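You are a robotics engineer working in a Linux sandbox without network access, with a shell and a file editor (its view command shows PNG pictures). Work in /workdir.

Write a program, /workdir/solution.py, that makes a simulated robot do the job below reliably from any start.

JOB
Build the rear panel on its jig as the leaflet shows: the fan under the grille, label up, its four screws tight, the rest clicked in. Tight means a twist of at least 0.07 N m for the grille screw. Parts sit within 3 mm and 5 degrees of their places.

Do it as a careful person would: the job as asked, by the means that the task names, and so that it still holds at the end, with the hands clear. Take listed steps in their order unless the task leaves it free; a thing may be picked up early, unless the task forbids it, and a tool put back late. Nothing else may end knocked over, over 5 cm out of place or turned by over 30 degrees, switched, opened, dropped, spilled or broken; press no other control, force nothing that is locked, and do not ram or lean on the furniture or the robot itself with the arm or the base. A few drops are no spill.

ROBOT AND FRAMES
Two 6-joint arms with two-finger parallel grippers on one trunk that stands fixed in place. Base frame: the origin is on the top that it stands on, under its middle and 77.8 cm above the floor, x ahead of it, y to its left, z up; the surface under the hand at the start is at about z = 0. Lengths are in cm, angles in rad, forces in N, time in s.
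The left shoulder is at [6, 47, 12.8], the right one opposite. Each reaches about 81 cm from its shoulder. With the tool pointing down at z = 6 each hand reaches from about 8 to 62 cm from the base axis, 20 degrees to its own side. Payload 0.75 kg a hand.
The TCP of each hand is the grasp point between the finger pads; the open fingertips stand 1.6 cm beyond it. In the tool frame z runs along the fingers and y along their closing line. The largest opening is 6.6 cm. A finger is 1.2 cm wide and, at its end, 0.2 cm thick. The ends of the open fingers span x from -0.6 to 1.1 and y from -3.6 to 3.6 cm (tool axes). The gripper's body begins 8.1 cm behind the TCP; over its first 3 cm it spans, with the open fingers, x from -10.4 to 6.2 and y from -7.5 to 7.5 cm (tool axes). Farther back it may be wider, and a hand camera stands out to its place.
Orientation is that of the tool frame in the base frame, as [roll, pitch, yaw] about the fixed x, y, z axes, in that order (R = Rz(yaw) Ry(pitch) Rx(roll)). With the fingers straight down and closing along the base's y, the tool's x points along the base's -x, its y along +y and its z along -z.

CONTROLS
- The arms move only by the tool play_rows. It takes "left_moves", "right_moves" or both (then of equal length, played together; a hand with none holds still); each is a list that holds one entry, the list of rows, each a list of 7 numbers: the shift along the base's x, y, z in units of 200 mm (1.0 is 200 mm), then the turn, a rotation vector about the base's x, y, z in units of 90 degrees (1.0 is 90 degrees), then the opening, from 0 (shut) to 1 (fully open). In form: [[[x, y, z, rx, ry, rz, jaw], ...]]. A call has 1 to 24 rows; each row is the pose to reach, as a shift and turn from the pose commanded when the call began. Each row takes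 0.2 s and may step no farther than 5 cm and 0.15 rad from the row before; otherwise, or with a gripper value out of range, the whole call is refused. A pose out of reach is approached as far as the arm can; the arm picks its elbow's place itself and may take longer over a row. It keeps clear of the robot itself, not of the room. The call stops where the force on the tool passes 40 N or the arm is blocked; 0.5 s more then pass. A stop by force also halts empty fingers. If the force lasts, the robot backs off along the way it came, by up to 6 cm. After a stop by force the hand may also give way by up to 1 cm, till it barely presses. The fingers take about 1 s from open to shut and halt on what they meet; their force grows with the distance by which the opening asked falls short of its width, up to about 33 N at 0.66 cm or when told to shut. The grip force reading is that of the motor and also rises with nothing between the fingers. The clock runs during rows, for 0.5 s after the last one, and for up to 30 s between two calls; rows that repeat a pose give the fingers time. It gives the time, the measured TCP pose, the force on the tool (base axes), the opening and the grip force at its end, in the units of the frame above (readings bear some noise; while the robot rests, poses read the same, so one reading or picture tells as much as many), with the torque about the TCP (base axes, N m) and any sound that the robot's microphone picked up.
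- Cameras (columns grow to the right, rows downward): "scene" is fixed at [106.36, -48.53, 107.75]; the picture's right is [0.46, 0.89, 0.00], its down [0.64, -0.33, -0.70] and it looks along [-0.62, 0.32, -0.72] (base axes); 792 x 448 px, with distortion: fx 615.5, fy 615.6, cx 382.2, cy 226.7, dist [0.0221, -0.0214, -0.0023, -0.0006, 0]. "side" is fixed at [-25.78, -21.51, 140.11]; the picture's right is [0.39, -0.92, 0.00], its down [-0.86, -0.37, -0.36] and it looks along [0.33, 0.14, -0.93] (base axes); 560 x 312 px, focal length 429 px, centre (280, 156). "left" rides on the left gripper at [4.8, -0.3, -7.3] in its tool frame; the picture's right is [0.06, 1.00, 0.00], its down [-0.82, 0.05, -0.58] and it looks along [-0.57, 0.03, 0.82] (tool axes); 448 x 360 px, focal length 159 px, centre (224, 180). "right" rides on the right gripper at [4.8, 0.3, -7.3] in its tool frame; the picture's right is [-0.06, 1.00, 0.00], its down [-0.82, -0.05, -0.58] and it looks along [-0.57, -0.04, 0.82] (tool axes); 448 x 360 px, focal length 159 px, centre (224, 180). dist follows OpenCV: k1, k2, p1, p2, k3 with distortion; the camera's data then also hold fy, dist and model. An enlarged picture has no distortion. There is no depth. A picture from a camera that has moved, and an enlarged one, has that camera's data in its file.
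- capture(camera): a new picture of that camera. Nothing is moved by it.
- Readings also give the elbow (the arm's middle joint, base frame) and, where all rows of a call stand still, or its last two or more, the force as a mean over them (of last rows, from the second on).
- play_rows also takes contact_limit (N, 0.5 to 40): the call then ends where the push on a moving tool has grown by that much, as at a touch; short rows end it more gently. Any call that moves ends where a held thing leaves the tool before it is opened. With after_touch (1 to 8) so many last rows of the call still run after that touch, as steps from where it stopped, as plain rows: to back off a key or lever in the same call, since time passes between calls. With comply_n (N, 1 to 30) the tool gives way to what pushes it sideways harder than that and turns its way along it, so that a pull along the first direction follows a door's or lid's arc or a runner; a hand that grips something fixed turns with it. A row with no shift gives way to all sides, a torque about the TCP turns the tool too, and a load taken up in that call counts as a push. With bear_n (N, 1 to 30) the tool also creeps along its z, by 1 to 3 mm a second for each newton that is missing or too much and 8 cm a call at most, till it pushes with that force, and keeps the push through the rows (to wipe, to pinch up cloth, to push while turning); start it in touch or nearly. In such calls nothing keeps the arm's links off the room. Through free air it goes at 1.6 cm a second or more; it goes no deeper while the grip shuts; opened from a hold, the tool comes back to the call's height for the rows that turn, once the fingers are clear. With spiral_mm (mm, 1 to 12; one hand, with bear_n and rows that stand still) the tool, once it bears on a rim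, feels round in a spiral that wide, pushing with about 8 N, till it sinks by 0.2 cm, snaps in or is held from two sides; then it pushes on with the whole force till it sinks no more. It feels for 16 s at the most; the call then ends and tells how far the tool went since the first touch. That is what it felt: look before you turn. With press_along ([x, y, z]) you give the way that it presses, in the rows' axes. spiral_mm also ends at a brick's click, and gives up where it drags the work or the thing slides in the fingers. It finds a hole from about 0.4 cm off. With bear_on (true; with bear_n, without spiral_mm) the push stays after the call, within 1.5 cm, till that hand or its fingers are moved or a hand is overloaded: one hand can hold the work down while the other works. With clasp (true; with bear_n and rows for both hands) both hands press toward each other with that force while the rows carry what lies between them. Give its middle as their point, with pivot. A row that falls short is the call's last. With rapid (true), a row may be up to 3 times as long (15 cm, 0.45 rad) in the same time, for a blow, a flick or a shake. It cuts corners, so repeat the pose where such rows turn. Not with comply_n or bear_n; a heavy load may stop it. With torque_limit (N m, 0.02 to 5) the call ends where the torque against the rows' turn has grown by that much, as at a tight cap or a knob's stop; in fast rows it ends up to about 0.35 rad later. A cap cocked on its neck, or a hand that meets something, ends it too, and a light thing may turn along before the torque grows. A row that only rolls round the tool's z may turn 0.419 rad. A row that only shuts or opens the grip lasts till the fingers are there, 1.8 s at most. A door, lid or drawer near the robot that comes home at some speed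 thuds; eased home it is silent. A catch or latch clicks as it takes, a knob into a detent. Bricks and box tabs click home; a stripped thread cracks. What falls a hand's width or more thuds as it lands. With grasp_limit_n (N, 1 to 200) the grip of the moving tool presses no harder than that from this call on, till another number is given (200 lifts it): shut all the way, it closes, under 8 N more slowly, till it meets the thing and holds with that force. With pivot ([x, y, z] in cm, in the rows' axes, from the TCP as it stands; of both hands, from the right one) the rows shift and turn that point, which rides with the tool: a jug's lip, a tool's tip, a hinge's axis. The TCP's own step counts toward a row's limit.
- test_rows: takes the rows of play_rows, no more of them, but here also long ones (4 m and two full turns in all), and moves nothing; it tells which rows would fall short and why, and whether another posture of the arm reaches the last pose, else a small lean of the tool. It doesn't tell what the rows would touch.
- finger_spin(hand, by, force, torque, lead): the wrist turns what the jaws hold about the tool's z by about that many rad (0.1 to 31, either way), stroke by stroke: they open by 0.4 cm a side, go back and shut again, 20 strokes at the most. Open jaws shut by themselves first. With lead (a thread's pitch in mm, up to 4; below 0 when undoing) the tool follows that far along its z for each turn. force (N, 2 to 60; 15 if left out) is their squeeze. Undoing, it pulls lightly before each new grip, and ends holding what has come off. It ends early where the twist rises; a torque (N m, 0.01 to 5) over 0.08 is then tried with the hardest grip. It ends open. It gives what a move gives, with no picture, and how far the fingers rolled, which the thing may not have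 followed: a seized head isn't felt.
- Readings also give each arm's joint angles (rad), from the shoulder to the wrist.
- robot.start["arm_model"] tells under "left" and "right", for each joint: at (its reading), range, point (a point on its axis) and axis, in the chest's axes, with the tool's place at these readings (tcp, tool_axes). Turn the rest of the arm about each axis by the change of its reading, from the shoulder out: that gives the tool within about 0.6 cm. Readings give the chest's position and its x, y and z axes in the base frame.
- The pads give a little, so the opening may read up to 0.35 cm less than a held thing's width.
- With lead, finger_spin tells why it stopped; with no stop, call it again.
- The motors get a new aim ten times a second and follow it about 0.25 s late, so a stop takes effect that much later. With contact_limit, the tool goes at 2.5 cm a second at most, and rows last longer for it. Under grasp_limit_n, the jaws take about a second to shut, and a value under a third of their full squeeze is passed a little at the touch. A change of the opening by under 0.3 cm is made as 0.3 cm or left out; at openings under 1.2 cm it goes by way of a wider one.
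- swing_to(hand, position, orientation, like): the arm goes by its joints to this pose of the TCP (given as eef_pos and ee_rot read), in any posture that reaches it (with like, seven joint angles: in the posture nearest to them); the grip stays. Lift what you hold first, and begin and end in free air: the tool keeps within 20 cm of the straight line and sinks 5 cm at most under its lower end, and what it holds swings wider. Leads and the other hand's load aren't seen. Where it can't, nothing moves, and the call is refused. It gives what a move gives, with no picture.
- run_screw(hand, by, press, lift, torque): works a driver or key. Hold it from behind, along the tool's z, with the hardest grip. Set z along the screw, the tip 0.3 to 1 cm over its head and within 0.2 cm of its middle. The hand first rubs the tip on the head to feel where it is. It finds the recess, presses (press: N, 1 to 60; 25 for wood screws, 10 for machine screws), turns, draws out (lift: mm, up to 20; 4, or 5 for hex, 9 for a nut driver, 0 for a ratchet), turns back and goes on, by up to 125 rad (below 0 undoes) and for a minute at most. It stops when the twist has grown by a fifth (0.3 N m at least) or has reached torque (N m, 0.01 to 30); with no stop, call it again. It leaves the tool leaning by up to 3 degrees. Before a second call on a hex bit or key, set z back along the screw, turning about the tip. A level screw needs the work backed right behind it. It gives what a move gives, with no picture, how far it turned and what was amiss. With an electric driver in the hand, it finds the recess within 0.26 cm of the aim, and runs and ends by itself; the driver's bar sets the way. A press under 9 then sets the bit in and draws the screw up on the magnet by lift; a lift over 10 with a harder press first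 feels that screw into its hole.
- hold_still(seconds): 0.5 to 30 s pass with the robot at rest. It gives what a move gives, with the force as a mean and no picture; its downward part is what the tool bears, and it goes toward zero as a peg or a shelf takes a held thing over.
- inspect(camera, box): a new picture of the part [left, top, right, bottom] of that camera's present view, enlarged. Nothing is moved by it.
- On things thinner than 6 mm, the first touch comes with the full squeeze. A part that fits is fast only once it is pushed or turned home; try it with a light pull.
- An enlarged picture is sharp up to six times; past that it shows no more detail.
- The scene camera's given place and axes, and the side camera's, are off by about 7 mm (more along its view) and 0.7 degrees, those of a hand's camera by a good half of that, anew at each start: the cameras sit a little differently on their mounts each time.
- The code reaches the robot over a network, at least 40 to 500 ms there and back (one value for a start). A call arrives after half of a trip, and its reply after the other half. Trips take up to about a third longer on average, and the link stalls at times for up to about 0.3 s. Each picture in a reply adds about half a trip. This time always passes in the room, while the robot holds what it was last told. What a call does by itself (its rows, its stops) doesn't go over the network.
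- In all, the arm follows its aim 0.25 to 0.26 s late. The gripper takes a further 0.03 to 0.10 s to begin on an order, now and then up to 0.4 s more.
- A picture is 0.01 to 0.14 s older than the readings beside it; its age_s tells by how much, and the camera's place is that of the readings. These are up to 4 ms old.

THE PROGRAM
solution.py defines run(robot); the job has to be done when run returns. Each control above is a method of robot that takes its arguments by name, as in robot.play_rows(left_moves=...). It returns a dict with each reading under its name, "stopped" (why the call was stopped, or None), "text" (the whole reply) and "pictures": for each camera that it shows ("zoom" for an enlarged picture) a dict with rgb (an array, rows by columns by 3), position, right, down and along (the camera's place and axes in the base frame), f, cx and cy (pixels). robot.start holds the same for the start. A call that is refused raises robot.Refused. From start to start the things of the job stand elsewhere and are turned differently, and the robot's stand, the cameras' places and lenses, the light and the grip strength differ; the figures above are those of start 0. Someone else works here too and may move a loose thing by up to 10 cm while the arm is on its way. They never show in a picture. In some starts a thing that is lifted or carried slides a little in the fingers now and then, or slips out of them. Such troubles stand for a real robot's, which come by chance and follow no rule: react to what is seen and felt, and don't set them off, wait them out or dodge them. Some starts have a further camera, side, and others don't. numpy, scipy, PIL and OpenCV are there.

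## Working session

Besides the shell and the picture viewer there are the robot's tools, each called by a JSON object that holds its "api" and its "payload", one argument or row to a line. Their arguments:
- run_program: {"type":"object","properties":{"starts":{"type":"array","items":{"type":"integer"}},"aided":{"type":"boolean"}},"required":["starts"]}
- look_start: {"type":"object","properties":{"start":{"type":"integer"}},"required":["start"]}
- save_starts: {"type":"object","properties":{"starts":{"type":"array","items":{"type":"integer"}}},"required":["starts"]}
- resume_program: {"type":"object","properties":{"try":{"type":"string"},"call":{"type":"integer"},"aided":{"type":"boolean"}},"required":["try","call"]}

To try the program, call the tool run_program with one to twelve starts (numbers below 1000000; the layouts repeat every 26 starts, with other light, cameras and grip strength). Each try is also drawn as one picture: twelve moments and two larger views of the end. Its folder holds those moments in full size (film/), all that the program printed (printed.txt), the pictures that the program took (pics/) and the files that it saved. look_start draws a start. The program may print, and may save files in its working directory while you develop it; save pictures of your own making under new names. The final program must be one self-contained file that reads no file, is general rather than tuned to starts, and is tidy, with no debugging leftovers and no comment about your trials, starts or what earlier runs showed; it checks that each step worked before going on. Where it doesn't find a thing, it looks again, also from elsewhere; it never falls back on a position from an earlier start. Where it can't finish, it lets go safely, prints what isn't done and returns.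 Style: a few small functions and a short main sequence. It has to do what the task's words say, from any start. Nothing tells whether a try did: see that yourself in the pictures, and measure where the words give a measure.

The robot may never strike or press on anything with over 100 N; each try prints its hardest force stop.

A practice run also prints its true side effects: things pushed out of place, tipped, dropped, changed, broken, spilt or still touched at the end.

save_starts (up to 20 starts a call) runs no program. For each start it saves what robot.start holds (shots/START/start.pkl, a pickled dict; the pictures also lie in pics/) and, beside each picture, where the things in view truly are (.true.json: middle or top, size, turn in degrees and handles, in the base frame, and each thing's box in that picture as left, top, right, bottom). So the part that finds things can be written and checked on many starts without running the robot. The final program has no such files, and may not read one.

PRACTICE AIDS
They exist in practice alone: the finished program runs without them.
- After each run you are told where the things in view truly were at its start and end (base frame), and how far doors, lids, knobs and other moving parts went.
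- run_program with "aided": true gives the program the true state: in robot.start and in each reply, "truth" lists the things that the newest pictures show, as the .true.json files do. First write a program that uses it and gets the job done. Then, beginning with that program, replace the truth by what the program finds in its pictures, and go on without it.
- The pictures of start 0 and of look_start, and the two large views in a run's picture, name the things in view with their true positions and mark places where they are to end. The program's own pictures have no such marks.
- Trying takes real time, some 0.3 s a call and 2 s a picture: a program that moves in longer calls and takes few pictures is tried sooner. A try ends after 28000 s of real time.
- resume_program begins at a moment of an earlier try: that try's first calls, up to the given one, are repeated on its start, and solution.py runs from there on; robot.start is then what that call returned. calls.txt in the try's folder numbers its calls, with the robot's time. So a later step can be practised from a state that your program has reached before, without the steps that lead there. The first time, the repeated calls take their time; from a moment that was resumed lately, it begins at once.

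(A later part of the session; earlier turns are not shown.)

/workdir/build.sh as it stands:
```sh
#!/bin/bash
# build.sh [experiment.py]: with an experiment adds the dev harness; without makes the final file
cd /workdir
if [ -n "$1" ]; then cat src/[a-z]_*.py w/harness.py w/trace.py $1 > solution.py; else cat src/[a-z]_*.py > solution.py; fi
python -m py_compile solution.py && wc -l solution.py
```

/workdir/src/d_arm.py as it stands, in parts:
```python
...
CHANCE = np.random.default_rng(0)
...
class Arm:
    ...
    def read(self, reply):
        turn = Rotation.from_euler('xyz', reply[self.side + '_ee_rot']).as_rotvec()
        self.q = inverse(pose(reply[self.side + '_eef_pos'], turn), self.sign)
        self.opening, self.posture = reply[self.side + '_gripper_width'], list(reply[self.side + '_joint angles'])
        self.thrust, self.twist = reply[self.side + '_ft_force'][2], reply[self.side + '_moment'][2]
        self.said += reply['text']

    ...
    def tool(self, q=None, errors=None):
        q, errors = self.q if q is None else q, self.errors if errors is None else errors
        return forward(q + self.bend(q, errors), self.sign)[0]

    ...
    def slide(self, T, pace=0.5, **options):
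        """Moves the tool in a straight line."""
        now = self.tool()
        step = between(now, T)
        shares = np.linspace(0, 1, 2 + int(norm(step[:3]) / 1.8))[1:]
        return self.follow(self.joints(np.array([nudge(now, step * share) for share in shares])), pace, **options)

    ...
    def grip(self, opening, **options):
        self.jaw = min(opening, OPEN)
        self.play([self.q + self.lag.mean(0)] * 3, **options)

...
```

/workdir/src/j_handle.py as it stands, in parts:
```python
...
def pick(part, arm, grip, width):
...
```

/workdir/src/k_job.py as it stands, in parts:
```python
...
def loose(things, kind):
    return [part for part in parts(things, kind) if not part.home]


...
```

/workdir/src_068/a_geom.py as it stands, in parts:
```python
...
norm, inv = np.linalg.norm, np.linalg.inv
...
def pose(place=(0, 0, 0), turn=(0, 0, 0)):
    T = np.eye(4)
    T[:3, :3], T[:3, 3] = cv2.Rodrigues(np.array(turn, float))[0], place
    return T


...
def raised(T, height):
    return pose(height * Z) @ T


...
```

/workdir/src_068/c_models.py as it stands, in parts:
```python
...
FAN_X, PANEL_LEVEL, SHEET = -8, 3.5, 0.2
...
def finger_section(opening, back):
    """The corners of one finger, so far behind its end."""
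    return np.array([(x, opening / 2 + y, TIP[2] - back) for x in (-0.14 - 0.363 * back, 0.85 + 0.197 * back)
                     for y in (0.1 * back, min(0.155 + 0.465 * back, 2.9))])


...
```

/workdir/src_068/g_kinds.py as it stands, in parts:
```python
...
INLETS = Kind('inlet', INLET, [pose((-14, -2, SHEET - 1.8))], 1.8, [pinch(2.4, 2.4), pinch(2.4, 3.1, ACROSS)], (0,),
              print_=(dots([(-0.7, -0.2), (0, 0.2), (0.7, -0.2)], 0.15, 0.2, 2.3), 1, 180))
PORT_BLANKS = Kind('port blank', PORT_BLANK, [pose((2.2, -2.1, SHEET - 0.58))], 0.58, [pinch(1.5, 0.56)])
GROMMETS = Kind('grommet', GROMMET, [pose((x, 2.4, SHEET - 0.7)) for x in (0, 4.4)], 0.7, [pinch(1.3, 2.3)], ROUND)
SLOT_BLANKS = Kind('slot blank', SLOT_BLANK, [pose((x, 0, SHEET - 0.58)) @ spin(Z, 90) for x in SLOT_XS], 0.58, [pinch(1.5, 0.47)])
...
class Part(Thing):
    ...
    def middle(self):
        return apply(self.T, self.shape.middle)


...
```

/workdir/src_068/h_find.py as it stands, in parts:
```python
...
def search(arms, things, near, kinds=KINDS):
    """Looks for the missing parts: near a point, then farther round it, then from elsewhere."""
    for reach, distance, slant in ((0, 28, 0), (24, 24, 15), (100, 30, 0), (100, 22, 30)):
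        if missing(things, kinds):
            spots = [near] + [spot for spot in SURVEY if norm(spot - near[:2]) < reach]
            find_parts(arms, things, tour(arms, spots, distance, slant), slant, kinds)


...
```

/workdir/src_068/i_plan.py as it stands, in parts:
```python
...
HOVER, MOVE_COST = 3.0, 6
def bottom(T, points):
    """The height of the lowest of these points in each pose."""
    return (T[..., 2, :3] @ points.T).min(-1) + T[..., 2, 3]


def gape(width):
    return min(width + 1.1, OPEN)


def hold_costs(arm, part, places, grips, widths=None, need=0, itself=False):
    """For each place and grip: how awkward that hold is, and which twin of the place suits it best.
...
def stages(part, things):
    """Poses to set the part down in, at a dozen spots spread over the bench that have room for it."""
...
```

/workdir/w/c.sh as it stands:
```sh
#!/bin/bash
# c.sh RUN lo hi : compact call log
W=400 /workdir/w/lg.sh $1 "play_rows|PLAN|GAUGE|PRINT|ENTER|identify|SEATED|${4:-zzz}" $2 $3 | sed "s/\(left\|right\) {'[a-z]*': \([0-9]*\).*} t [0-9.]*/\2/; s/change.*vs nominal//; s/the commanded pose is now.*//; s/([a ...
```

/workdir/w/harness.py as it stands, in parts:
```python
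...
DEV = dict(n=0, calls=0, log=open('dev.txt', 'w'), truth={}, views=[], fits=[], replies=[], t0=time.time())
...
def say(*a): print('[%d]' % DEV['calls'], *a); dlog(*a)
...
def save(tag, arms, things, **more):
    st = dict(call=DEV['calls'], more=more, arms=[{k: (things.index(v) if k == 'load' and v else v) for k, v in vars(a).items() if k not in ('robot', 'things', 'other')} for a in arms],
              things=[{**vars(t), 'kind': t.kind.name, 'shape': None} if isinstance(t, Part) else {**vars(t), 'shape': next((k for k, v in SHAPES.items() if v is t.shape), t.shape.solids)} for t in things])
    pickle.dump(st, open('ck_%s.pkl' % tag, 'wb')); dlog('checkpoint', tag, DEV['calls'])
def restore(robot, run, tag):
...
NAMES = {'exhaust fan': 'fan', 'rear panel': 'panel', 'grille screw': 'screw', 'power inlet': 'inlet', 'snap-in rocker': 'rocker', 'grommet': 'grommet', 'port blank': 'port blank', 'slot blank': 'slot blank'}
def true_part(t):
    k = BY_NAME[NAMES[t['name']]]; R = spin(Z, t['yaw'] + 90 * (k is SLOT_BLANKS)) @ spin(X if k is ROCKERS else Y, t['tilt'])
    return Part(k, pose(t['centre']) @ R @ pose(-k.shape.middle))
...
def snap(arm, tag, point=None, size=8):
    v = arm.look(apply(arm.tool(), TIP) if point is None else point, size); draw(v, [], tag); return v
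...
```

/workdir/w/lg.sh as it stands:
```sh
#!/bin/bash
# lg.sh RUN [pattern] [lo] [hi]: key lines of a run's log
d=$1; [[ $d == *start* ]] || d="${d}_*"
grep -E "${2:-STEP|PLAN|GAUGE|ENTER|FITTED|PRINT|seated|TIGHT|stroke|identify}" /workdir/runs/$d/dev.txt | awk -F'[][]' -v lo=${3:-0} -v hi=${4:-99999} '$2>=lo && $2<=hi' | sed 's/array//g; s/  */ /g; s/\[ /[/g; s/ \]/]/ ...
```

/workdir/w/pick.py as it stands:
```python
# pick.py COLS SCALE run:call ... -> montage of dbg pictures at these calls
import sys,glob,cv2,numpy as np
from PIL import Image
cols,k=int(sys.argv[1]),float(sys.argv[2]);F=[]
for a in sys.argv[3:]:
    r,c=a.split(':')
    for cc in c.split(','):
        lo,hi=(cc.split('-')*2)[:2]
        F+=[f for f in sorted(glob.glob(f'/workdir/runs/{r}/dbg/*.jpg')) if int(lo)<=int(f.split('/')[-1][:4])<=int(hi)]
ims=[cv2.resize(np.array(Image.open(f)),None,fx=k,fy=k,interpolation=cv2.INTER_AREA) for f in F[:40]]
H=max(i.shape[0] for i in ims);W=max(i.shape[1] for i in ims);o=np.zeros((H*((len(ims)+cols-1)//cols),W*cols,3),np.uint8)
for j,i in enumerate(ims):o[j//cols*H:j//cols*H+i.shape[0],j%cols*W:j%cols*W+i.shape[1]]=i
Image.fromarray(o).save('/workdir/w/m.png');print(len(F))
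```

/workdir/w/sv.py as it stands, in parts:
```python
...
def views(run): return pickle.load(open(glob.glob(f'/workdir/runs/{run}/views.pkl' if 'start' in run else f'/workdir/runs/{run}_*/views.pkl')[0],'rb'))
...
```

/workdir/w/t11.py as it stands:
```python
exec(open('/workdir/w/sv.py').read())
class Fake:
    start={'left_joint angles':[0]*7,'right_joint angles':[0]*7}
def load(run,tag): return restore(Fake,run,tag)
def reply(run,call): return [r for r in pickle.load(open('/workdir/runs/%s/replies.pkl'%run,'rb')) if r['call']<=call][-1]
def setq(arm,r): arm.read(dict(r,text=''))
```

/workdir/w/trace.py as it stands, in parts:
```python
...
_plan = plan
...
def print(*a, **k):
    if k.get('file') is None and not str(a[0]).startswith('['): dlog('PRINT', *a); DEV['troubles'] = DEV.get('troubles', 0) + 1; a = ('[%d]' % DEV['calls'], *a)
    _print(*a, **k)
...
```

View /workdir/w/m.png

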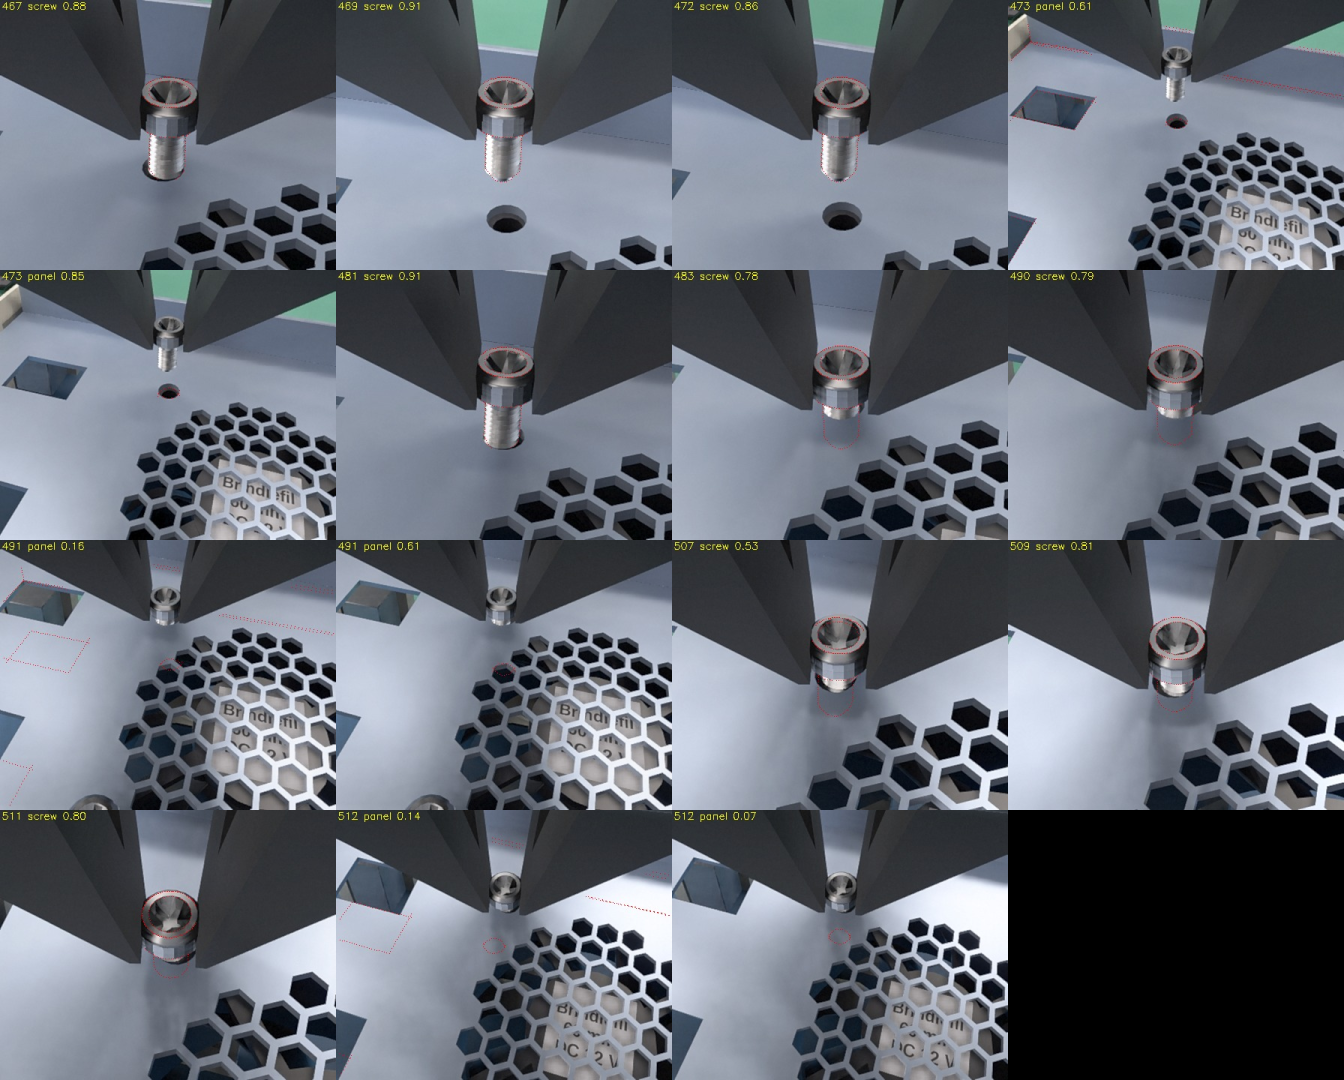

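```bash
cd /workdir; W=150 w/lg.sh 069_start11 "STEP|PLAN|GAUGE|ENTER|FITTED|SEATED|PRINT|THUMB|identify" 1560 1760 | head -50; python - <<'E'
import glob,re,numpy as np
for name in ('stand_in','click_in'):
  rows=[]
  for f in sorted(glob.glob('/workdir/runs/06[789]_start*/dev.txt')):
    k=0;kind=''
    for l in open(f):
        if 'PLAN' in l: k=0;kind=l.split()[2]
        m=re.search(r'ENTER %s (\w+) \[(.*?)\]'%name,l)
        if m: rows.append((k,m[1]=='True',*map(float,m[2].split()),kind)); k+=1
  for kind in set(r[-1] for r in rows):
    print(name,kind,[(sum(r[1] for r in rows if r[0]==k and r[-1]==kind),sum(1 for r in rows if r[0]==k and r[-1]==kind)) for k in range(5)])
  if name=='stand_in':
    a=np.array([r[:-1] for r in rows],float); bad=a[a[:,1]==0]; print(np.sort(bad[:,4])); print(np.sort(np.hypot(bad[:,2],bad[:,3])).round(2)); good=a[a[:,1]==1]; print(np.percentile(good[:,4],[0,5,50,95,100]),np.percentile(np.hypot(good[:,2],good[:,3]),[0,5,50,95,100]))
E
```

```text
[1563] GAUGE rocker change [-0.09 0.01 0.04 -1.18 -0.08 0.05] vs nominal [-0.02 -0.05 -0. 1.12 -1.1 0.07] w 0.98 depth 10.05
[1565] GAUGE rocker change [0.03 0.01 -0.1 0. -0.82 0.25] vs nominal [-0.01 -0.02 0.09 0.3 -1.1 -0.19] w 0.98 depth 10.12
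[1567] GAUGE rocker change [0. -0. -0.01 0.05 -0.06 0.07] vs nominal [-0.02 -0.02 0.11 0.25 -1.05 -0.26] w 0.98 depth 10.13
[1576] ENTER click_in True [-0.02 0.04 -0.17 -1.76 -0.51 0.04] [1.5, -3.2, -2.7] False
[1579] SEATED rocker [-0. 0.14 0.06 0.09 -0.78 0.08] ([27.9, 12.0, 3.4], -90.0, 0)
[1579] FITTED rocker [27.2 12. 3.47] ([27.9, 12.0, 3.4], -90.0, 0)
[1579] STEP fit inlet 1
[1579] PLAN inlet left from [16.3 19.7 1.2] to [23.1 12. 1.9] z 1.00 final True lean 0 0 w 3.1 0.1 s
[1587] GAUGE inlet change [-0. 0.03 0.03 -0.06 -0.09 0.01] vs nominal [0.04 -0.01 0.05 0.05 -0.11 0.44] w 2.98 depth 10.13
[1590] GAUGE inlet change [0. -0. -0. -0.05 0.03 0.] vs nominal [0.04 -0.01 0.05 0.09 -0.09 0.44] w 2.98 depth 10.13
[1593] GAUGE inlet change [0. 0. 0. 0.04 -0.01 0.03] vs nominal [0.04 -0.01 0.05 0.05 -0.1 0.41] w 2.98 depth 10.13
[1601] ENTER click_in True [0.08 -0.06 -0.12 -1.67 -0.97 -0.18] [1.9, -4.3, 6.3] False
[1604] SEATED inlet [0.04 0. -0.01 -0.07 -0.12 0.37] ([23.8, 12.0, 3.1], -89.0, 0)
[1604] FITTED inlet [23.1 11.99 3.15] ([23.8, 12.0, 3.1], -89.0, 0)
[1604] STEP fit port blank 1
[1604] PLAN port blank left from [49.3 28.7 0.9] to [23. -4.2 3.1] z 1.00 final True lean 0 0 w 0.56 0.1 s
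[1611] GAUGE port blank change [0.07 -0.02 0. 0.76 0.01 0.33] vs nominal [-0.17 -0. -0.14 -0.78 -0.24 -0.27] w 0.48 depth 9.68
[1614] GAUGE port blank change [-0.02 0.04 -0.21 0.53 0.68 -0.04] vs nominal [-0.13 -0.02 0.07 -0.1 0.3 -0.22] w 0.48 depth 9.83
[1617] GAUGE port blank change [0.01 -0.03 -0.05 -0.27 -0.4 -0.04] vs nominal [-0.16 -0.01 0.12 -0.5 0.03 -0.18] w 0.48 depth 9.89
[1628] ENTER click_in True [-0.01 -0.15 -0.06 -4.74 -1.19 -0.51] [-1.3, 4.7, -3.9] False
[1631] SEATED port blank [-0.01 -0. 0.01 0.15 -0.61 -0.2] ([23.7, -4.2, 4.0], -90.0, 0)
[1631] FITTED port blank [23.04 -4.21 3.97] ([23.7, -4.2, 4.0], -90.0, 0)
[1631] STEP fit grommet 1
[1631] PLAN grommet right from [10.4 -14.3 0.8] to [27.5 -2. 3.] z 1.00 final True lean 0 0 w 2.3 0.5 s
[1642] GAUGE grommet change [0.11 -0.01 -0.12 1.33 -2.99 0.32] vs nominal [0. -0.04 0.06 3.09 -0.95 -0.38] w 2.05 depth 9.98
[1644] PRINT fit grommet 1: the grommet sits askew in the fingers
[1644] STEP clear the jig
[1652] STEP fit grommet 1
[1652] PLAN grommet right from [37.8 -8.1 0.6] to [27.5 -2. 3.] z 1.00 final True lean 1 0 w 2.3 0.5 s
[1665] GAUGE grommet change [0.15 0.23 -0.02 11.5 -10.99 0.69] vs nominal [-0.2 -0. 0.07 0.94 -16.02 -0.98] w 2.05 depth 10.02
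[1667] GAUGE grommet change [0. 0. 0. 0.24 0.13 -0.07] vs nominal [-0.21 -0. 0.07 0.67 -15.93 -0.94] w 2.05 depth 10.02
[1669] GAUGE grommet change [-0. -0.01 0.08 -0.21 -0.22 -0.1] vs nominal [-0.18 -0.01 -0. 0.9 -16.11 -0.81] w 2.11 depth 9.95
[1681] ENTER click_in True [0.02 -0. -0.03 -0.02 -1.88 1.31] [-5.8, -7.2, -3.6] False
[1684] SEATED grommet [-0.01 -0.02 -0.03 -0.03 0.39 0.05] ([28.2, -2.0, 3.7], 179.0, 0)
[1684] FITTED grommet [27.53 -1.99 3.71] ([28.2, -2.0, 3.7], 179.0, 0)
[1684] STEP fit grommet 2
[1684] PLAN grommet right from [1.8 -30.4 0.8] to [27.5 -6.4 3.] z 1.00 final True lean 0 0 w 2.3 0.4 s
[1693] GAUGE grommet change [-0.13 0.01 -0.13 0.73 2.64 -0.61] vs nominal [0. 0.03 0.11 -2.39 -1.1 0.54] w 2.05 depth 10.01
[1695] PRINT fit grommet 2: the grommet is not where it was
stand_in screw [(82, 132), (21, 50), (20, 29), (1, 9), (1, 8)]
[0.29 0.3  0.31 0.31 0.31 0.31 0.32 0.32 0.33 0.33 0.33 0.33 0.33 0.34
 0.34 0.34 0.35 0.35 0.36 0.36 0.36 0.36 0.36 0.36 0.36 0.36 0.36 0.36
 0.36 0.37 0.37 0.37 0.37 0.37 0.37 0.37 0.37 0.37 0.37 0.38 0.38 0.38
 0.38 0.38 0.38 0.38 0.38 0.38 0.38 0.38 0.39 0.39 0.39 0.39 0.39 0.39
 0.39 0.39 0.39 0.39 0.4  0.4  0.4  0.4  0.4  0.41 0.41 0.41 0.41 0.41
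 0.41 0.41 0.42 0.44 0.46 0.5  0.51 0.51 0.52 0.52 0.52 0.53 0.54 0.54
 0.55 0.55 0.55 0.56 0.57 0.57 0.58 0.59 0.61 0.62 0.63 0.63 0.63 0.64
 0.64 0.65 0.65 0.66 0.68 1.28 1.33]
[0.01 0.01 0.01 0.01 0.02 0.02 0.03 0.03 0.03 0.03 0.03 0.03 0.03 0.04
 0.04 0.04 0.04 0.04 0.04 0.05 0.05 0.05 0.05 0.05 0.05 0.05 0.05 0.06
 0.06 0.06 0.06 0.06 0.06 0.06 0.06 0.06 0.07 0.07 0.07 0.07 0.07 0.08
 0.08 0.08 0.08 0.09 0.09 0.09 0.09 0.09 0.09 0.09 0.1  0.1  0.1  0.1
 0.11 0.11 0.11 0.11 0.11 0.11 0.11 0.11 0.11 0.12 0.12 0.12 0.12 0.12
 0.12 0.13 0.13 0.13 0.13 0.13 0.14 0.15 0.15 0.16 0.16 0.16 0.16 0.17
 0.17 0.19 0.19 0.19 0.19 0.19 0.2  0.2  0.2  0.21 0.21 0.22 0.23 0.24
 0.24 0.27 0.28 0.31 0.31 0.41 0.57]
[-0.15  -0.088 -0.01   0.11   0.15 ] [0.         0.02828427 0.07211103 0.13833435 0.17117243]
click_in inlet [(26, 29), (1, 3), (1, 2), (0, 1), (0, 1)]
click_in port [(27, 28), (0, 1), (1, 1), (0, 0), (0, 0)]
click_in rocker [(26, 31), (2, 5), (0, 3), (0, 3), (0, 2)]
click_in slot [(92, 108), (15, 16), (1, 1), (0, 0), (0, 0)]
click_in grommet [(53, 59), (3, 6), (0, 3), (0, 3), (0, 3)]
```

```bash
cd /workdir; python - <<'E'
import glob,re,numpy as np
out={True:[],False:[]}
for f in sorted(glob.glob('/workdir/runs/06[789]_start*/dev.txt')):
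    L=open(f).read().split('\n')
    for i,l in enumerate(L):
        m=re.search(r'ENTER stand_in (\w+) \[(.*?)\]',l)
        if m:
            P=[x for x in L[i-14:i] if 'play_rows' in x]; j=max(k for k in range(i-14,i) if 'follow want' in L[k])
            seq=[x for x in L[j-1:i] if 'play_rows' in x]
            z=[float(re.search(r't \S+ \[\S+, \S+, (\S+)\]',x)[1]) for x in seq]; h=float(m[2].split()[2])
            out[m[1]=='True'].append(np.round(np.array(z)-z[-1]+h,2).tolist())
from collections import Counter
print(Counter(len(r) for r in out[True])); print([r for r in out[True] if len(r)>1][::2]); print(out[False][::6])
E
w/c.sh 069_start11 1690 1696; w/c.sh 069_start11 1640 1645;  python w/pick.py 4 0.75 069_start11:1640-1644 069_start11:1693-1695 069_start11:1665-1665
```

```text
Counter({1: 61, 2: 54, 3: 10})
[[0.32, 0.26, -0.09], [0.35, 0.35, -0.05], [0.39, 0.36, -0.04], [0.41, -0.04], [0.31, -0.09], [0.21, -0.09], [0.23, -0.15], [0.37, -0.04], [0.4, 0.0], [0.15, -0.04], [0.29, -0.06], [0.36, 0.34, -0.07], [0.18, -0.05], [0.27, -0.06], [0.34, -0.03], [0.2, 0.01], [0.38, -0.03], [0.39, -0.01], [0.27, -0.11], [0.35, -0.02], [0.44, 0.02], [0.17, 0.0], [0.41, -0.01], [0.19, -0.01], [0.21, 0.04], [0.21, 0.03], [0.15, 0.0], [0.19, -0.03], [0.22, 0.05], [0.18, -0.06], [0.22, 0.01], [0.33, -0.07]]
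[[0.49, 0.35, 0.37], [0.41, 0.4, 0.37], [0.43, 0.4, 0.37], [0.37, 0.36, 0.34], [0.4, 0.4, 0.39], [0.37, 0.37, 0.32], [0.38, 0.37, 0.37], [0.37, 0.36, 0.36], [0.65, 0.64, 0.63], [0.44, 0.43, 0.4], [0.36, 0.35, 0.38], [0.42, 0.41, 0.39], [0.62, 0.59, 0.57], [0.43, 0.41, 0.39], [0.53, 0.52, 0.52], [0.43, 0.43, 0.41], [0.4, 0.39, 0.42], [0.32, 0.32, 0.31]]
[1690] 3 [1.34,-29.58,2.64] F [-0.7,-2.0,0.4] w 3.44 0.0 
[1691] 3 [1.3,-29.58,2.65] F [0.6,2.2,0.1] w 2.05 33.1 
[1692] 4 [1.12,-29.55,6.02] F [0.8,0.1,-7.3] w 2.05 33.1 
[1693] GAUGE grommet  [0. 0.03 0.11 -2.39 -1.1 0.54] w 2.05 depth 10.01
[1694] 21 [28.16,-5.72,8.06] F [-1.2,-2.4,-0.4] w 0.0 23.5 stop 21 : the held thing left the tool; 
[1695] PRINT fit grommet 2: the grommet is not where it was
[1696] 9 [30.68,-5.89,19.34] F [-9.4,-11.6,-5.3] w 0.0 23.2 
[1640] 3 [10.48,-13.34,2.71] F [0.6,5.3,0.4] w 2.05 32.7 
[1641] 4 [10.5,-13.43,5.82] F [0.4,-0.7,-5.0] w 2.05 33.5 
[1642] GAUGE grommet  [0. -0.04 0.06 3.09 -0.95 -0.38] w 2.05 depth 9.98
[1643] 23 [28.15,-1.66,8.1] F [-6.0,-11.0,-1.8] w 2.05 33.0 
[1644] PRINT fit grommet 1: the grommet sits askew in the fingers
[1645] 16 [38.57,-7.38,5.66] F [2.1,2.4,3.4] w 2.05 33.0 
6
```

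View /workdir/w/m.png

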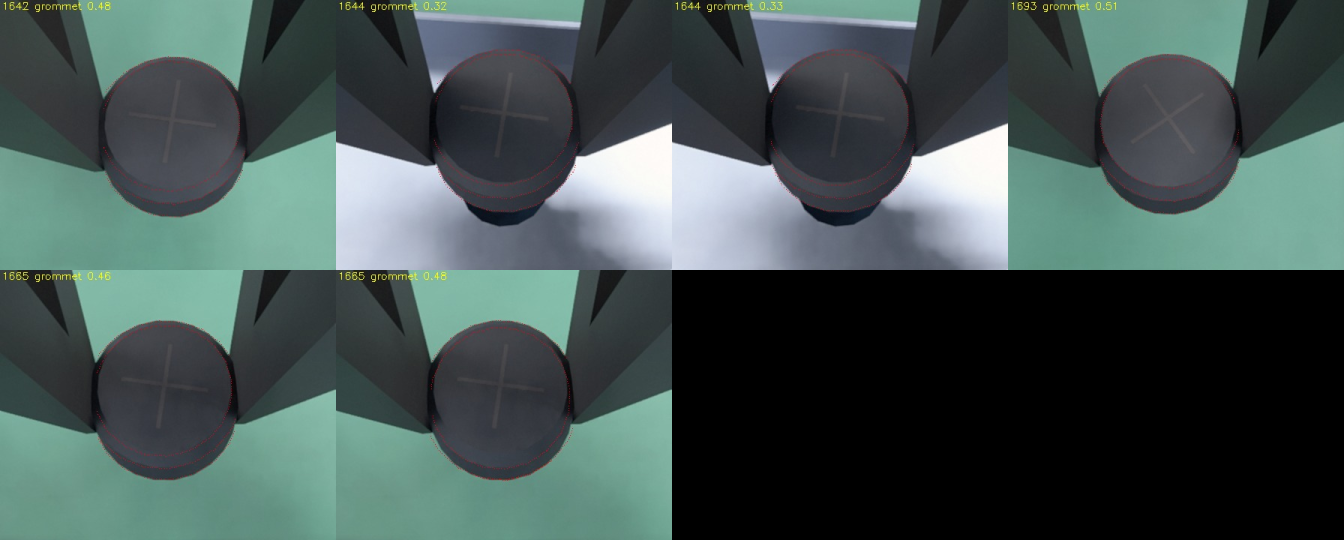

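```bash
cd /workdir; python - <<'E'
import glob,re
for f in sorted(glob.glob('/workdir/runs/06[789]_start*/dev.txt')):
    plan='';since=0
    for l in open(f):
        if 'PLAN' in l: plan=l.strip()[:75]
        if 'left the tool' in l or 'thud' in l: print(f.split('/')[3], l.split()[0], re.search(r"moves': (\d+)",l)[1] if 'moves' in l else '', re.search(r't \S+ (\[.*?\])',l)[1], l[l.index(' w '):].strip()[12:70], '|', plan)
E
for s in 0 1 3 5 6 9 11 19 24 25; do grep -h PRINT runs/069_start$s/dev.txt | grep -v "real\|built" | cut -c1-90 | sed "s/^/$s /" | uniq -f2 | head -6; done
```

```text
067_start0 [330] 4 [36.28, -19.23, 5.11] topped in row 4 (right hand): the held thing left the tool | [320] PLAN none screw [ 37.06 -18.86   0.38]
067_start10 [265] 3 [34.82, -6.57, 2.15] topped in row 3 (right hand): the held thing left the tool | [249] PLAN none screw [33.89 -5.37  0.38]
067_start4 [283] 14 [32.33, 0.47, 11.25] topped in row 6 (left hand): the held thing left the tool; | [272] PLAN panel left from [41.   4.1  0.8] to [25.6 -1.8  3.5] z 1.00 fina
068_start13 [638] 20 [22.86, -1.18, 6.45] topped in row 20 (left hand): the held thing left the tool | [417] PLAN screw right from [ 34.  -12.    0.3] to [18.4 -1.1  3.2] z 1.00 
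068_start18 [301] 4 [15.74, -12.75, 2.58] topped in row 4 (right hand): the held thing left the tool | [284] PLAN screw right from [ 19.2 -13.    0.4] to [ 16.7 -12.    0.2] z 0.
069_start11 [1694] 21 [28.16, -5.72, 8.06] topped in row 21 (right hand): the held thing left the too | [1684] PLAN grommet right from [  1.8 -30.4   0.8] to [27.5 -6.4  3. ] z 1.
0 [253] PRINT fit screw 1: the screw is not where it was
0 [405] PRINT fit screw 4: the screw is not where it was
1 [529] PRINT fit screw 3: the screw does not go in
1 [529] PRINT clear the jig: the screw cannot be put down as it is held
1 [529] PRINT enough
3 [1446] PRINT fit rocker 1: the rocker is not where it was
6 [186] PRINT fit panel 1: the panel is not where it was
6 [405] PRINT fit screw 3: the screw does not go in
9 [224] PRINT fit screw 1: the screw is not where it was
11 [305] PRINT fit screw 1: the screw does not go in
11 [370] PRINT fit screw 2: the screw is not where it was
11 [1644] PRINT fit grommet 1: the grommet sits askew in the fingers
11 [1695] PRINT fit grommet 2: the grommet is not where it was
11 [2048] PRINT fit grommet 2: no grommet is to be found
11 [2596] PRINT enough
19 [1644] PRINT fit slot blank 3: the slot blank is not where it was
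25 [219] PRINT fit panel 1: the panel is not where it was
25 [1667] PRINT fit slot blank 1: the slot blank is not where it was
```

```bash
cd /workdir; python - <<'E'
import glob,re
for f in sorted(glob.glob('/workdir/runs/06[89]_start*/dev.txt')):
    L=[l for l in open(f) if 'PLAN' in l or 'PRINT' in l or re.match(r'\[\d+\] fit ',l) or 'play_rows' in l]
    for i,l in enumerate(L):
        if 'not where' in l:
            a=[x for x in L[:i] if 'PLAN' in x][-1]; b=next((x for x in L[i:] if 'PLAN' in x),'')
            g=lambda x:(re.search(r'\[\d+\]',x)[0]+re.search(r'(from|none \w+) (\[.*?\])',x)[2]) if re.search(r'(from|none \w+) (\[.*?\])',x) else x[:30]
            last=L[i-1]; why=last[last.index('fit'):][:28] if ' fit ' in last[:12] else 'w'+last[last.index(' w '):][2:8]
            print(f.split('/')[3][:3]+'_'+f.split('/')[3][9:], l.split()[0], a.split()[2], g(a),'->',g(b), why.strip())
E
```

```text
068_13 [182] makeshift [161] PLAN makeshift right w 1 -> [193][18.  15.   1.3] fit screw share 0.34 moved [
068_14 [343] screw [331][ 27.5 -19.6   0.4] -> [355][  9.9 -18.    0.4] w 1.91
068_16 [170] screw [153][ 23.  -12.6   1.4] -> [182][14.  16.9  1.2] fit screw share 0.34 moved [
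068_18 [192] panel [190][43.   1.9  0.7] -> [196][45.2  9.   0.9] fit panel share 0.13 moved [
068_18 [302] screw [284][ 19.2 -13.    0.4] -> [306][ 16.2 -11.7   0.4] w 0.0 2
068_19 [519] screw [492][40.1 -8.2  0.8] -> [523][14.1  7.9  0.4] w 1.45
068_21 [321] screw [303][ 46.2 -16.1   0.6] -> [329][ 46.4 -16.9   0.4] w 1.9 0
068_22 [1075] rocker [1059][12.1  2.4  0.8] -> [1081][40.1 16.1  0.7] fit rocker share 0.51 moved
068_22 [1104] rocker [1081][40.1 16.1  0.7] -> [1110][40.1  8.   1.1] fit rocker share 0.38 moved
069_0 [253] makeshift [226] PLAN makeshift right w 0 -> [262][39.6 -0.2  0.4] w 1.96
069_0 [405] screw [400][-4.5 66.9  0.4] -> [420][-5.88 65.66  0.38] fit screw share 0.00 moved [
069_0 [422] makeshift [420] PLAN makeshift left w 0. -> [474][  9.4 -14.6   0.4] fit screw share 0.15 moved [
069_11 [370] screw [368][ 15.4 -12.7   0.4] -> [374][17.5 -3.3  0.4] fit screw share 0.00 moved [
069_11 [1695] grommet [1684][  1.8 -30.4   0.8] ->  w 0.0 2
069_19 [1644] slot [1639][12.  -0.   0.9] -> [1652][13.   5.1  0.9] fit slot_blank share 0.05 mo
069_25 [219] panel [217][35.9  2.3  0.8] -> [223][39.1  6.4  0.8] fit panel share 0.14 moved [
069_25 [1667] makeshift [1649] PLAN makeshift left w 0 -> [1671][10.1 28.2  0.9] fit slot_blank share 0.19 mo
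069_3 [1446] rocker [1427][45.8 18.   0.5] -> [1452][40.1 11.8  1.1] fit rocker share 0.29 moved
069_6 [186] panel [182][40.4 -0.2  0.8] -> [190][44.3 -7.5  0.8] fit panel share 0.30 moved [
069_9 [224] screw [199][32.8  3.4  0.7] -> [232][38.3  0.2  0.4] w 1.54
```

```bash
cd /workdir; cat > w/t28.py <<'E'
import glob,re,pickle,sys,numpy as np
np.set_printoptions(precision=2,suppress=True,linewidth=200)
rows=[]
for run in sys.argv[1:]:
  for d in sorted(glob.glob('/workdir/runs/%s_start*'%run)):
    V={v['call']:v for v in pickle.load(open(d+'/views.pkl','rb'))}; k=0
    for l in open(d+'/dev.txt'):
        if 'PLAN' in l: k=0; side=l.split()[3]
        m=re.match(r'\[(\d+)\] ENTER stand_in (\w+) \[(.*?)\]',l)
        if m:
            v=V[max(c for c in V if c<=int(m[1]))]; e=np.array(m[3].split(),float); a=(v['tool']@[.35,0,1.64,1])[:2]-v['T'][:2,3]; a/=np.linalg.norm(a); b=np.array([-a[1],a[0]])
            r=v['tool'][:2,3]-(6,47 if side=='left' else -47); r/=np.linalg.norm(r)
            rows.append((k,m[2]=='True',e[:2]@a+(0,0,-.12,.12,0)[k%5],e[:2]@b,e[2],e[:2]@r,e[3:5]@b,e[3:5]@a,a@r)); k+=1
R=np.array(rows,float)
for name,s in (('in',R[:,1]==1),('fan top',(R[:,1]==0)&(R[:,4]<.45)),('sheet',(R[:,1]==0)&(R[:,4]>.45)&(R[:,4]<1))):
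    print(name,s.sum(),'ahead',np.percentile(R[s,2],[10,50,90]),'side',np.percentile(R[s,3],[10,50,90]),'radial',np.percentile(R[s,5],[10,50,90]),'tilt',np.percentile(R[s,6],[10,50,90]))
s=R[:,0]==0
for lo,hi in ((-1,-.5),(-.5,0),(0,.5),(.5,1.1)):
    t=s&(R[:,8]>=lo)&(R[:,8]<hi); print('camera looks outward',lo,hi,t.sum(),R[t,1].mean().round(2))
E
python w/t28.py 067 068 069
```

```text
in 125 ahead [-0.1  -0.05  0.03] side [-0.06  0.    0.07] radial [-0.1  -0.04  0.03] tilt [-0.6  -0.15  0.34]
fan top 74 ahead [-0.02  0.04  0.11] side [-0.07  0.    0.06] radial [-0.01  0.04  0.1 ] tilt [-0.56  0.24  2.54]
sheet 29 ahead [0.09 0.16 0.3 ] side [-0.13 -0.06  0.09] radial [0.11 0.16 0.25] tilt [-0.79 -0.01  2.86]
camera looks outward -1 -0.5 0 nan
camera looks outward -0.5 0 0 nan
camera looks outward 0 0.5 23 0.52
camera looks outward 0.5 1.1 109 0.64/workdir/w/t28.py:19: RuntimeWarning: Mean of empty slice.
  t=s&(R[:,8]>=lo)&(R[:,8]<hi); print('camera looks outward',lo,hi,t.sum(),R[t,1].mean().round(2))
numpy/_core/_methods.py:144: RuntimeWarning: invalid value encountered in scalar divide
  ret = ret.dtype.type(ret / rcount)
```

```bash
cd /workdir; cat > w/t29.py <<'E'
import glob,re,pickle,sys,numpy as np
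np.set_printoptions(precision=2,suppress=True,linewidth=200)
rows={}
for run in sys.argv[1:]:
  for d in sorted(glob.glob('/workdir/runs/%s_start*'%run)):
    V={v['call']:v for v in pickle.load(open(d+'/views.pkl','rb'))}; k=0
    for l in open(d+'/dev.txt'):
        if 'PLAN' in l: k=0; kind=l.split()[2]
        m=re.match(r'\[(\d+)\] ENTER (click|lay)_in (\w+) \[(.*?)\]',l)
        if m:
            v=V[max(c for c in V if c<=int(m[1]))]; e=np.array(m[4].split(),float); a=(v['tool']@[.35,0,1.64,1])[:2]-v['T'][:2,3]; a/=np.linalg.norm(a); b=np.array([-a[1],a[0]])
            rows.setdefault((kind,m[3]),[]).append((e[:2]@a+(0,0,-.12,.12,0)[k%5],e[:2]@b,e[2])); k+=1
for key in sorted(rows):
    R=np.array(rows[key]); print(key,len(R),'ahead',np.percentile(R[:,0],[10,50,90]),'side',np.percentile(R[:,1],[10,50,90]),'h',np.percentile(R[:,2],[10,50,90]))
E
python w/t29.py 067 068 069; cat > /tmp/t.py <<'E'
exec(open('/workdir/w/t11.py').read())
arms,things,jig=load('069_start1','end'); arm=arms[0]; part=arm.load
P=stages(part,things); print(len(P), inv(arm.held))
for w in (None,np.array([arm.pinch])):
    c,t=hold_costs(arm,part,P,inv(arm.held)[None],w,-.15); print(np.isfinite(c).sum())
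for rest in part.kind.rests+part.kind.drops:
    T=rest@part.kind.twins@inv(arm.held); print(T[:,2,2].min(), (bottom(T,finger_section(0,0))-bottom(rest,part.shape.points))[T[:,2,2].argmin()])
E
python /tmp/t.py
```

```text
('fan', 'True') 34 ahead [-0.03  0.    0.04] side [-0.05 -0.    0.03] h [0.   0.03 0.06]
('grommet', 'False') 24 ahead [-0.25  0.01  0.24] side [-0.15 -0.03  0.01] h [0.03 0.18 0.47]
('grommet', 'True') 56 ahead [-0.05  0.02  0.09] side [-0.07 -0.01  0.06] h [-0.1  -0.01  0.11]
('inlet', 'False') 10 ahead [-0.32 -0.01  0.25] side [-0.11 -0.02  0.05] h [0.05 0.09 1.2 ]
('inlet', 'True') 28 ahead [-0.02  0.03  0.06] side [-0.08 -0.02  0.05] h [-0.18 -0.08  0.  ]
('panel', 'False') 3 ahead [0.04 0.05 0.16] side [-0.03 -0.02 -0.01] h [0.36 0.37 0.4 ]
('panel', 'True') 39 ahead [-0.04  0.02  0.1 ] side [-0.04  0.    0.04] h [-0.01  0.13  0.26]
('port', 'False') 2 ahead [0.72 0.79 0.85] side [-0.07 -0.06 -0.05] h [0.21 0.23 0.25]
('port', 'True') 28 ahead [-0.06  0.04  0.15] side [-0.05 -0.02  0.02] h [-0.14 -0.07 -0.01]
('rocker', 'False') 20 ahead [-0.74 -0.38  0.67] side [-0.28  0.    0.25] h [0.49 0.67 1.11]
('rocker', 'True') 28 ahead [-0.06 -0.02  0.02] side [-0.04  0.01  0.06] h [-0.2  -0.03  0.04]
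('slot', 'False') 17 ahead [0.29 0.47 0.65] side [0.01 0.09 0.34] h [0.08 0.15 0.22]
('slot', 'True') 108 ahead [-0.04  0.01  0.06] side [-0.04  0.03  0.07] h [-0.19 -0.08  0.01]
[529] 432 [[-1.   -0.05  0.03  0.34]
 [-0.05  1.    0.04 -0.02]
 [-0.03  0.04 -1.    2.48]
 [ 0.    0.    0.    1.  ]]
[529] 0
[529] 0
[529] -0.3048137293770739 -0.09444525515953217
[529] 0.9988213335266648 0.543189202598303
[529] 0.29657470690717874 0.05071727200251125
```

```bash
cd /workdir
cat > exp/drop.py <<'E'
OFF = (.42, -.03, 0)
def true_of(arm, part, near):
    arm.robot.inspect(camera=arm.side, box=[0, 0, 448, 360])
    ts = [t for t in DEV['truth'] if NAMES.get(t['name']) == part.kind.name and 'yaw' in t]
    return min(ts, key=lambda t: norm(t['centre'] - near), default=None)
def experiment(robot):
    arms, things, jig = restore(robot, '069_start24', 't1'); mounted = raised(jig.T, PANEL_LEVEL); DEV['quiet'] = True
    for kind in (SLOT_BLANKS, PORT_BLANKS, INLETS, GROMMETS):
        for part in loose(things, kind):
            out = []
            for h in (2.5, 4, 4, 6, 6):
                try:
                    arm, grip, part.T, target, final = _plan(arms, part, mounted @ kind.seats[0], True, 0)
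                    pick(part, arm, kind.grips[grip], kind.widths[grip]); T = raised(arm.tool(), h - HOVER); arm.slide(T)
                    d = np.r_[CHANCE.normal(size=2), 0]; d *= 3 / norm(d); arm.load = None; arm.jaw = gape(arm.pinch)
                    if len(out) % 2: arm.slide(pose(d) @ T, 0.3, learn=False)
                    else: arm.grip(arm.jaw)
                    arm.slide(raised(arm.tool(), 3)); t = true_of(arm, part, part.middle())
                    out.append('h%g: %.1f %s z%.1f' % (h, norm((t['centre'] - part.middle() + OFF)[:2]), t['tilt'], t['centre'][2]))
                    if t['tilt'] > 5: snap(arm, kind.name, np.array(t['centre']) + OFF, 10); part.T = pose(np.array(t['centre']) + OFF); break
                    part.T = pose(OFF) @ true_part(t).T
                except Exception as e: out.append(repr(e)[:40]); break
            say(kind.name, *out)
    save('dropped', arms, things)
E
./build.sh exp/drop.py
```

```text
1799 solution.py
```

{"api": "resume_program", "payload": {
  "try": "069_start24",
  "call": 450,
  "aided": true
}}

```text
start 24: the program ran to its end; ended at 1291 s after 360 calls; force stops 0; side effects: none; picture: runs/075_start24/film.png
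truly, at the start (base frame, cm): exhaust fan middle [7.6, -16.0, 1.3], turned -73.0 degrees; rear panel middle [35.9, -5.0, 0.8], turned -85.0 degrees; grille screw middle [18.6, -8.5, 1.4], turned -87.0 degrees; grille screw middle [20.0, -2.9, 1.4], turned -177.0 degrees; grille screw middle [18.9, -12.6, 1.4], turned 16.0 degrees; grille screw middle [1.5, -31.6, 0.4], turned -144.0 degrees; power inlet middle [14.5, 16.6, 1.3], turned -177.0 degrees; snap-in rocker middle [1.9, 31.7, 0.8], turned -62.0 degrees; port blank middle [45.2, 20.6, 0.9], turned 124.0 degrees; grommet middle [21.5, -39.7, 0.7], turned -54.0 degrees; grommet middle [-2.0, -26.9, 0.7], turned -57.0 degrees; slot blank middle [35.4, 42.7, 0.9], turned -77.0 degrees; slot blank middle [19.1, 25.4, 0.9], turned -155.0 degrees; slot blank middle [17.9, 39.5, 0.9], turned 165.0 degrees; slot blank middle [35.2, 28.0, 0.9], turned 83.0 degrees; cross screwdriver middle [29.5, -33.6, 10.1], turned -90.0 degrees
truly, at the end (base frame, cm): exhaust fan middle [20.8, 1.0, 2.3], turned -90.0 degrees; rear panel middle [20.8, -7.0, 4.3], turned -90.0 degrees; power inlet middle [15.0, 16.4, 1.3], turned -176.0 degrees; snap-in rocker middle [1.9, 31.7, 0.8], turned -62.0 degrees; port blank middle [45.8, 20.7, 0.9], turned 125.0 degrees; grommet middle [21.5, -39.7, 0.7], turned -54.0 degrees; grommet middle [-2.5, -26.5, 0.7], turned -55.0 degrees; slot blank middle [35.8, 42.5, 0.9], turned -73.0 degrees; slot blank middle [19.2, 24.9, 0.9], turned -156.0 degrees; slot blank middle [17.9, 39.5, 0.9], turned 165.0 degrees; slot blank middle [35.4, 28.4, 0.9], turned 82.0 degrees; cross screwdriver middle [29.5, -33.6, 10.1], turned -90.0 degrees; electric cross screwdriver middle [29.4, -42.3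, 15.9], turned -90.0 degrees; exhaust fan rotor middle [20.8, 1.0, 2.2], turned to -0.1 degrees (shut 0.0, open 360.0)
truly, parts that move: exhaust fan rotor turns from 0 (shut) to 360 (open) degrees: -0.1 at the start, -0.1 to -0.1 on the way, -0.1 at the end; way bar (green end pushed in: it drives in; red: o slides from -5 (shut) to 5 (open) mm: 5 at the start, 5 to 5 on the way, 5 at the end
[450] slot blank TypeError('cannot unpack non-iterable No
[510] slot blank h2.5: 0.3 0 z0.9 h4: 0.2 0 z0.9 h4: 0.1 0 z0.9 h6: 0.3 0 z0.9 h6: 0.2 0 z0.9
[564] slot blank h2.5: 0.6 0 z0.9 h4: 0.4 0 z0.9 h4: 0.5 0 z0.9 h6: 0.6 0 z0.9 h6: 0.6 0 z0.9
[626] slot blank h2.5: 0.4 0 z0.9 h4: 0.3 0 z0.9 h4: 0.3 0 z0.9 h6: 0.3 0 z0.9 h6: 0.6 0 z0.9
[690] port blank h2.5: 0.3 0 z0.9 h4: 0.4 0 z0.9 h4: 0.3 0 z0.9 h6: 0.2 0 z0.9 h6: 0.4 0 z0.9
[749] inlet h2.5: 0.2 0 z1.3 h4: 0.1 0 z1.3 h4: 0.2 0 z1.3 h6: 0.2 0 z1.3 h6: 0.1 0 z1.3
[749] grommet TypeError('cannot unpack non-iterable No
[810] grommet h2.5: 0.5 0 z0.7 h4: 0.6 0 z0.7 h4: 0.5 0 z0.7 h6: 0.5 0 z0.7 h6: 0.5 0 z0.7
[810] real 192 s, 810 calls
```

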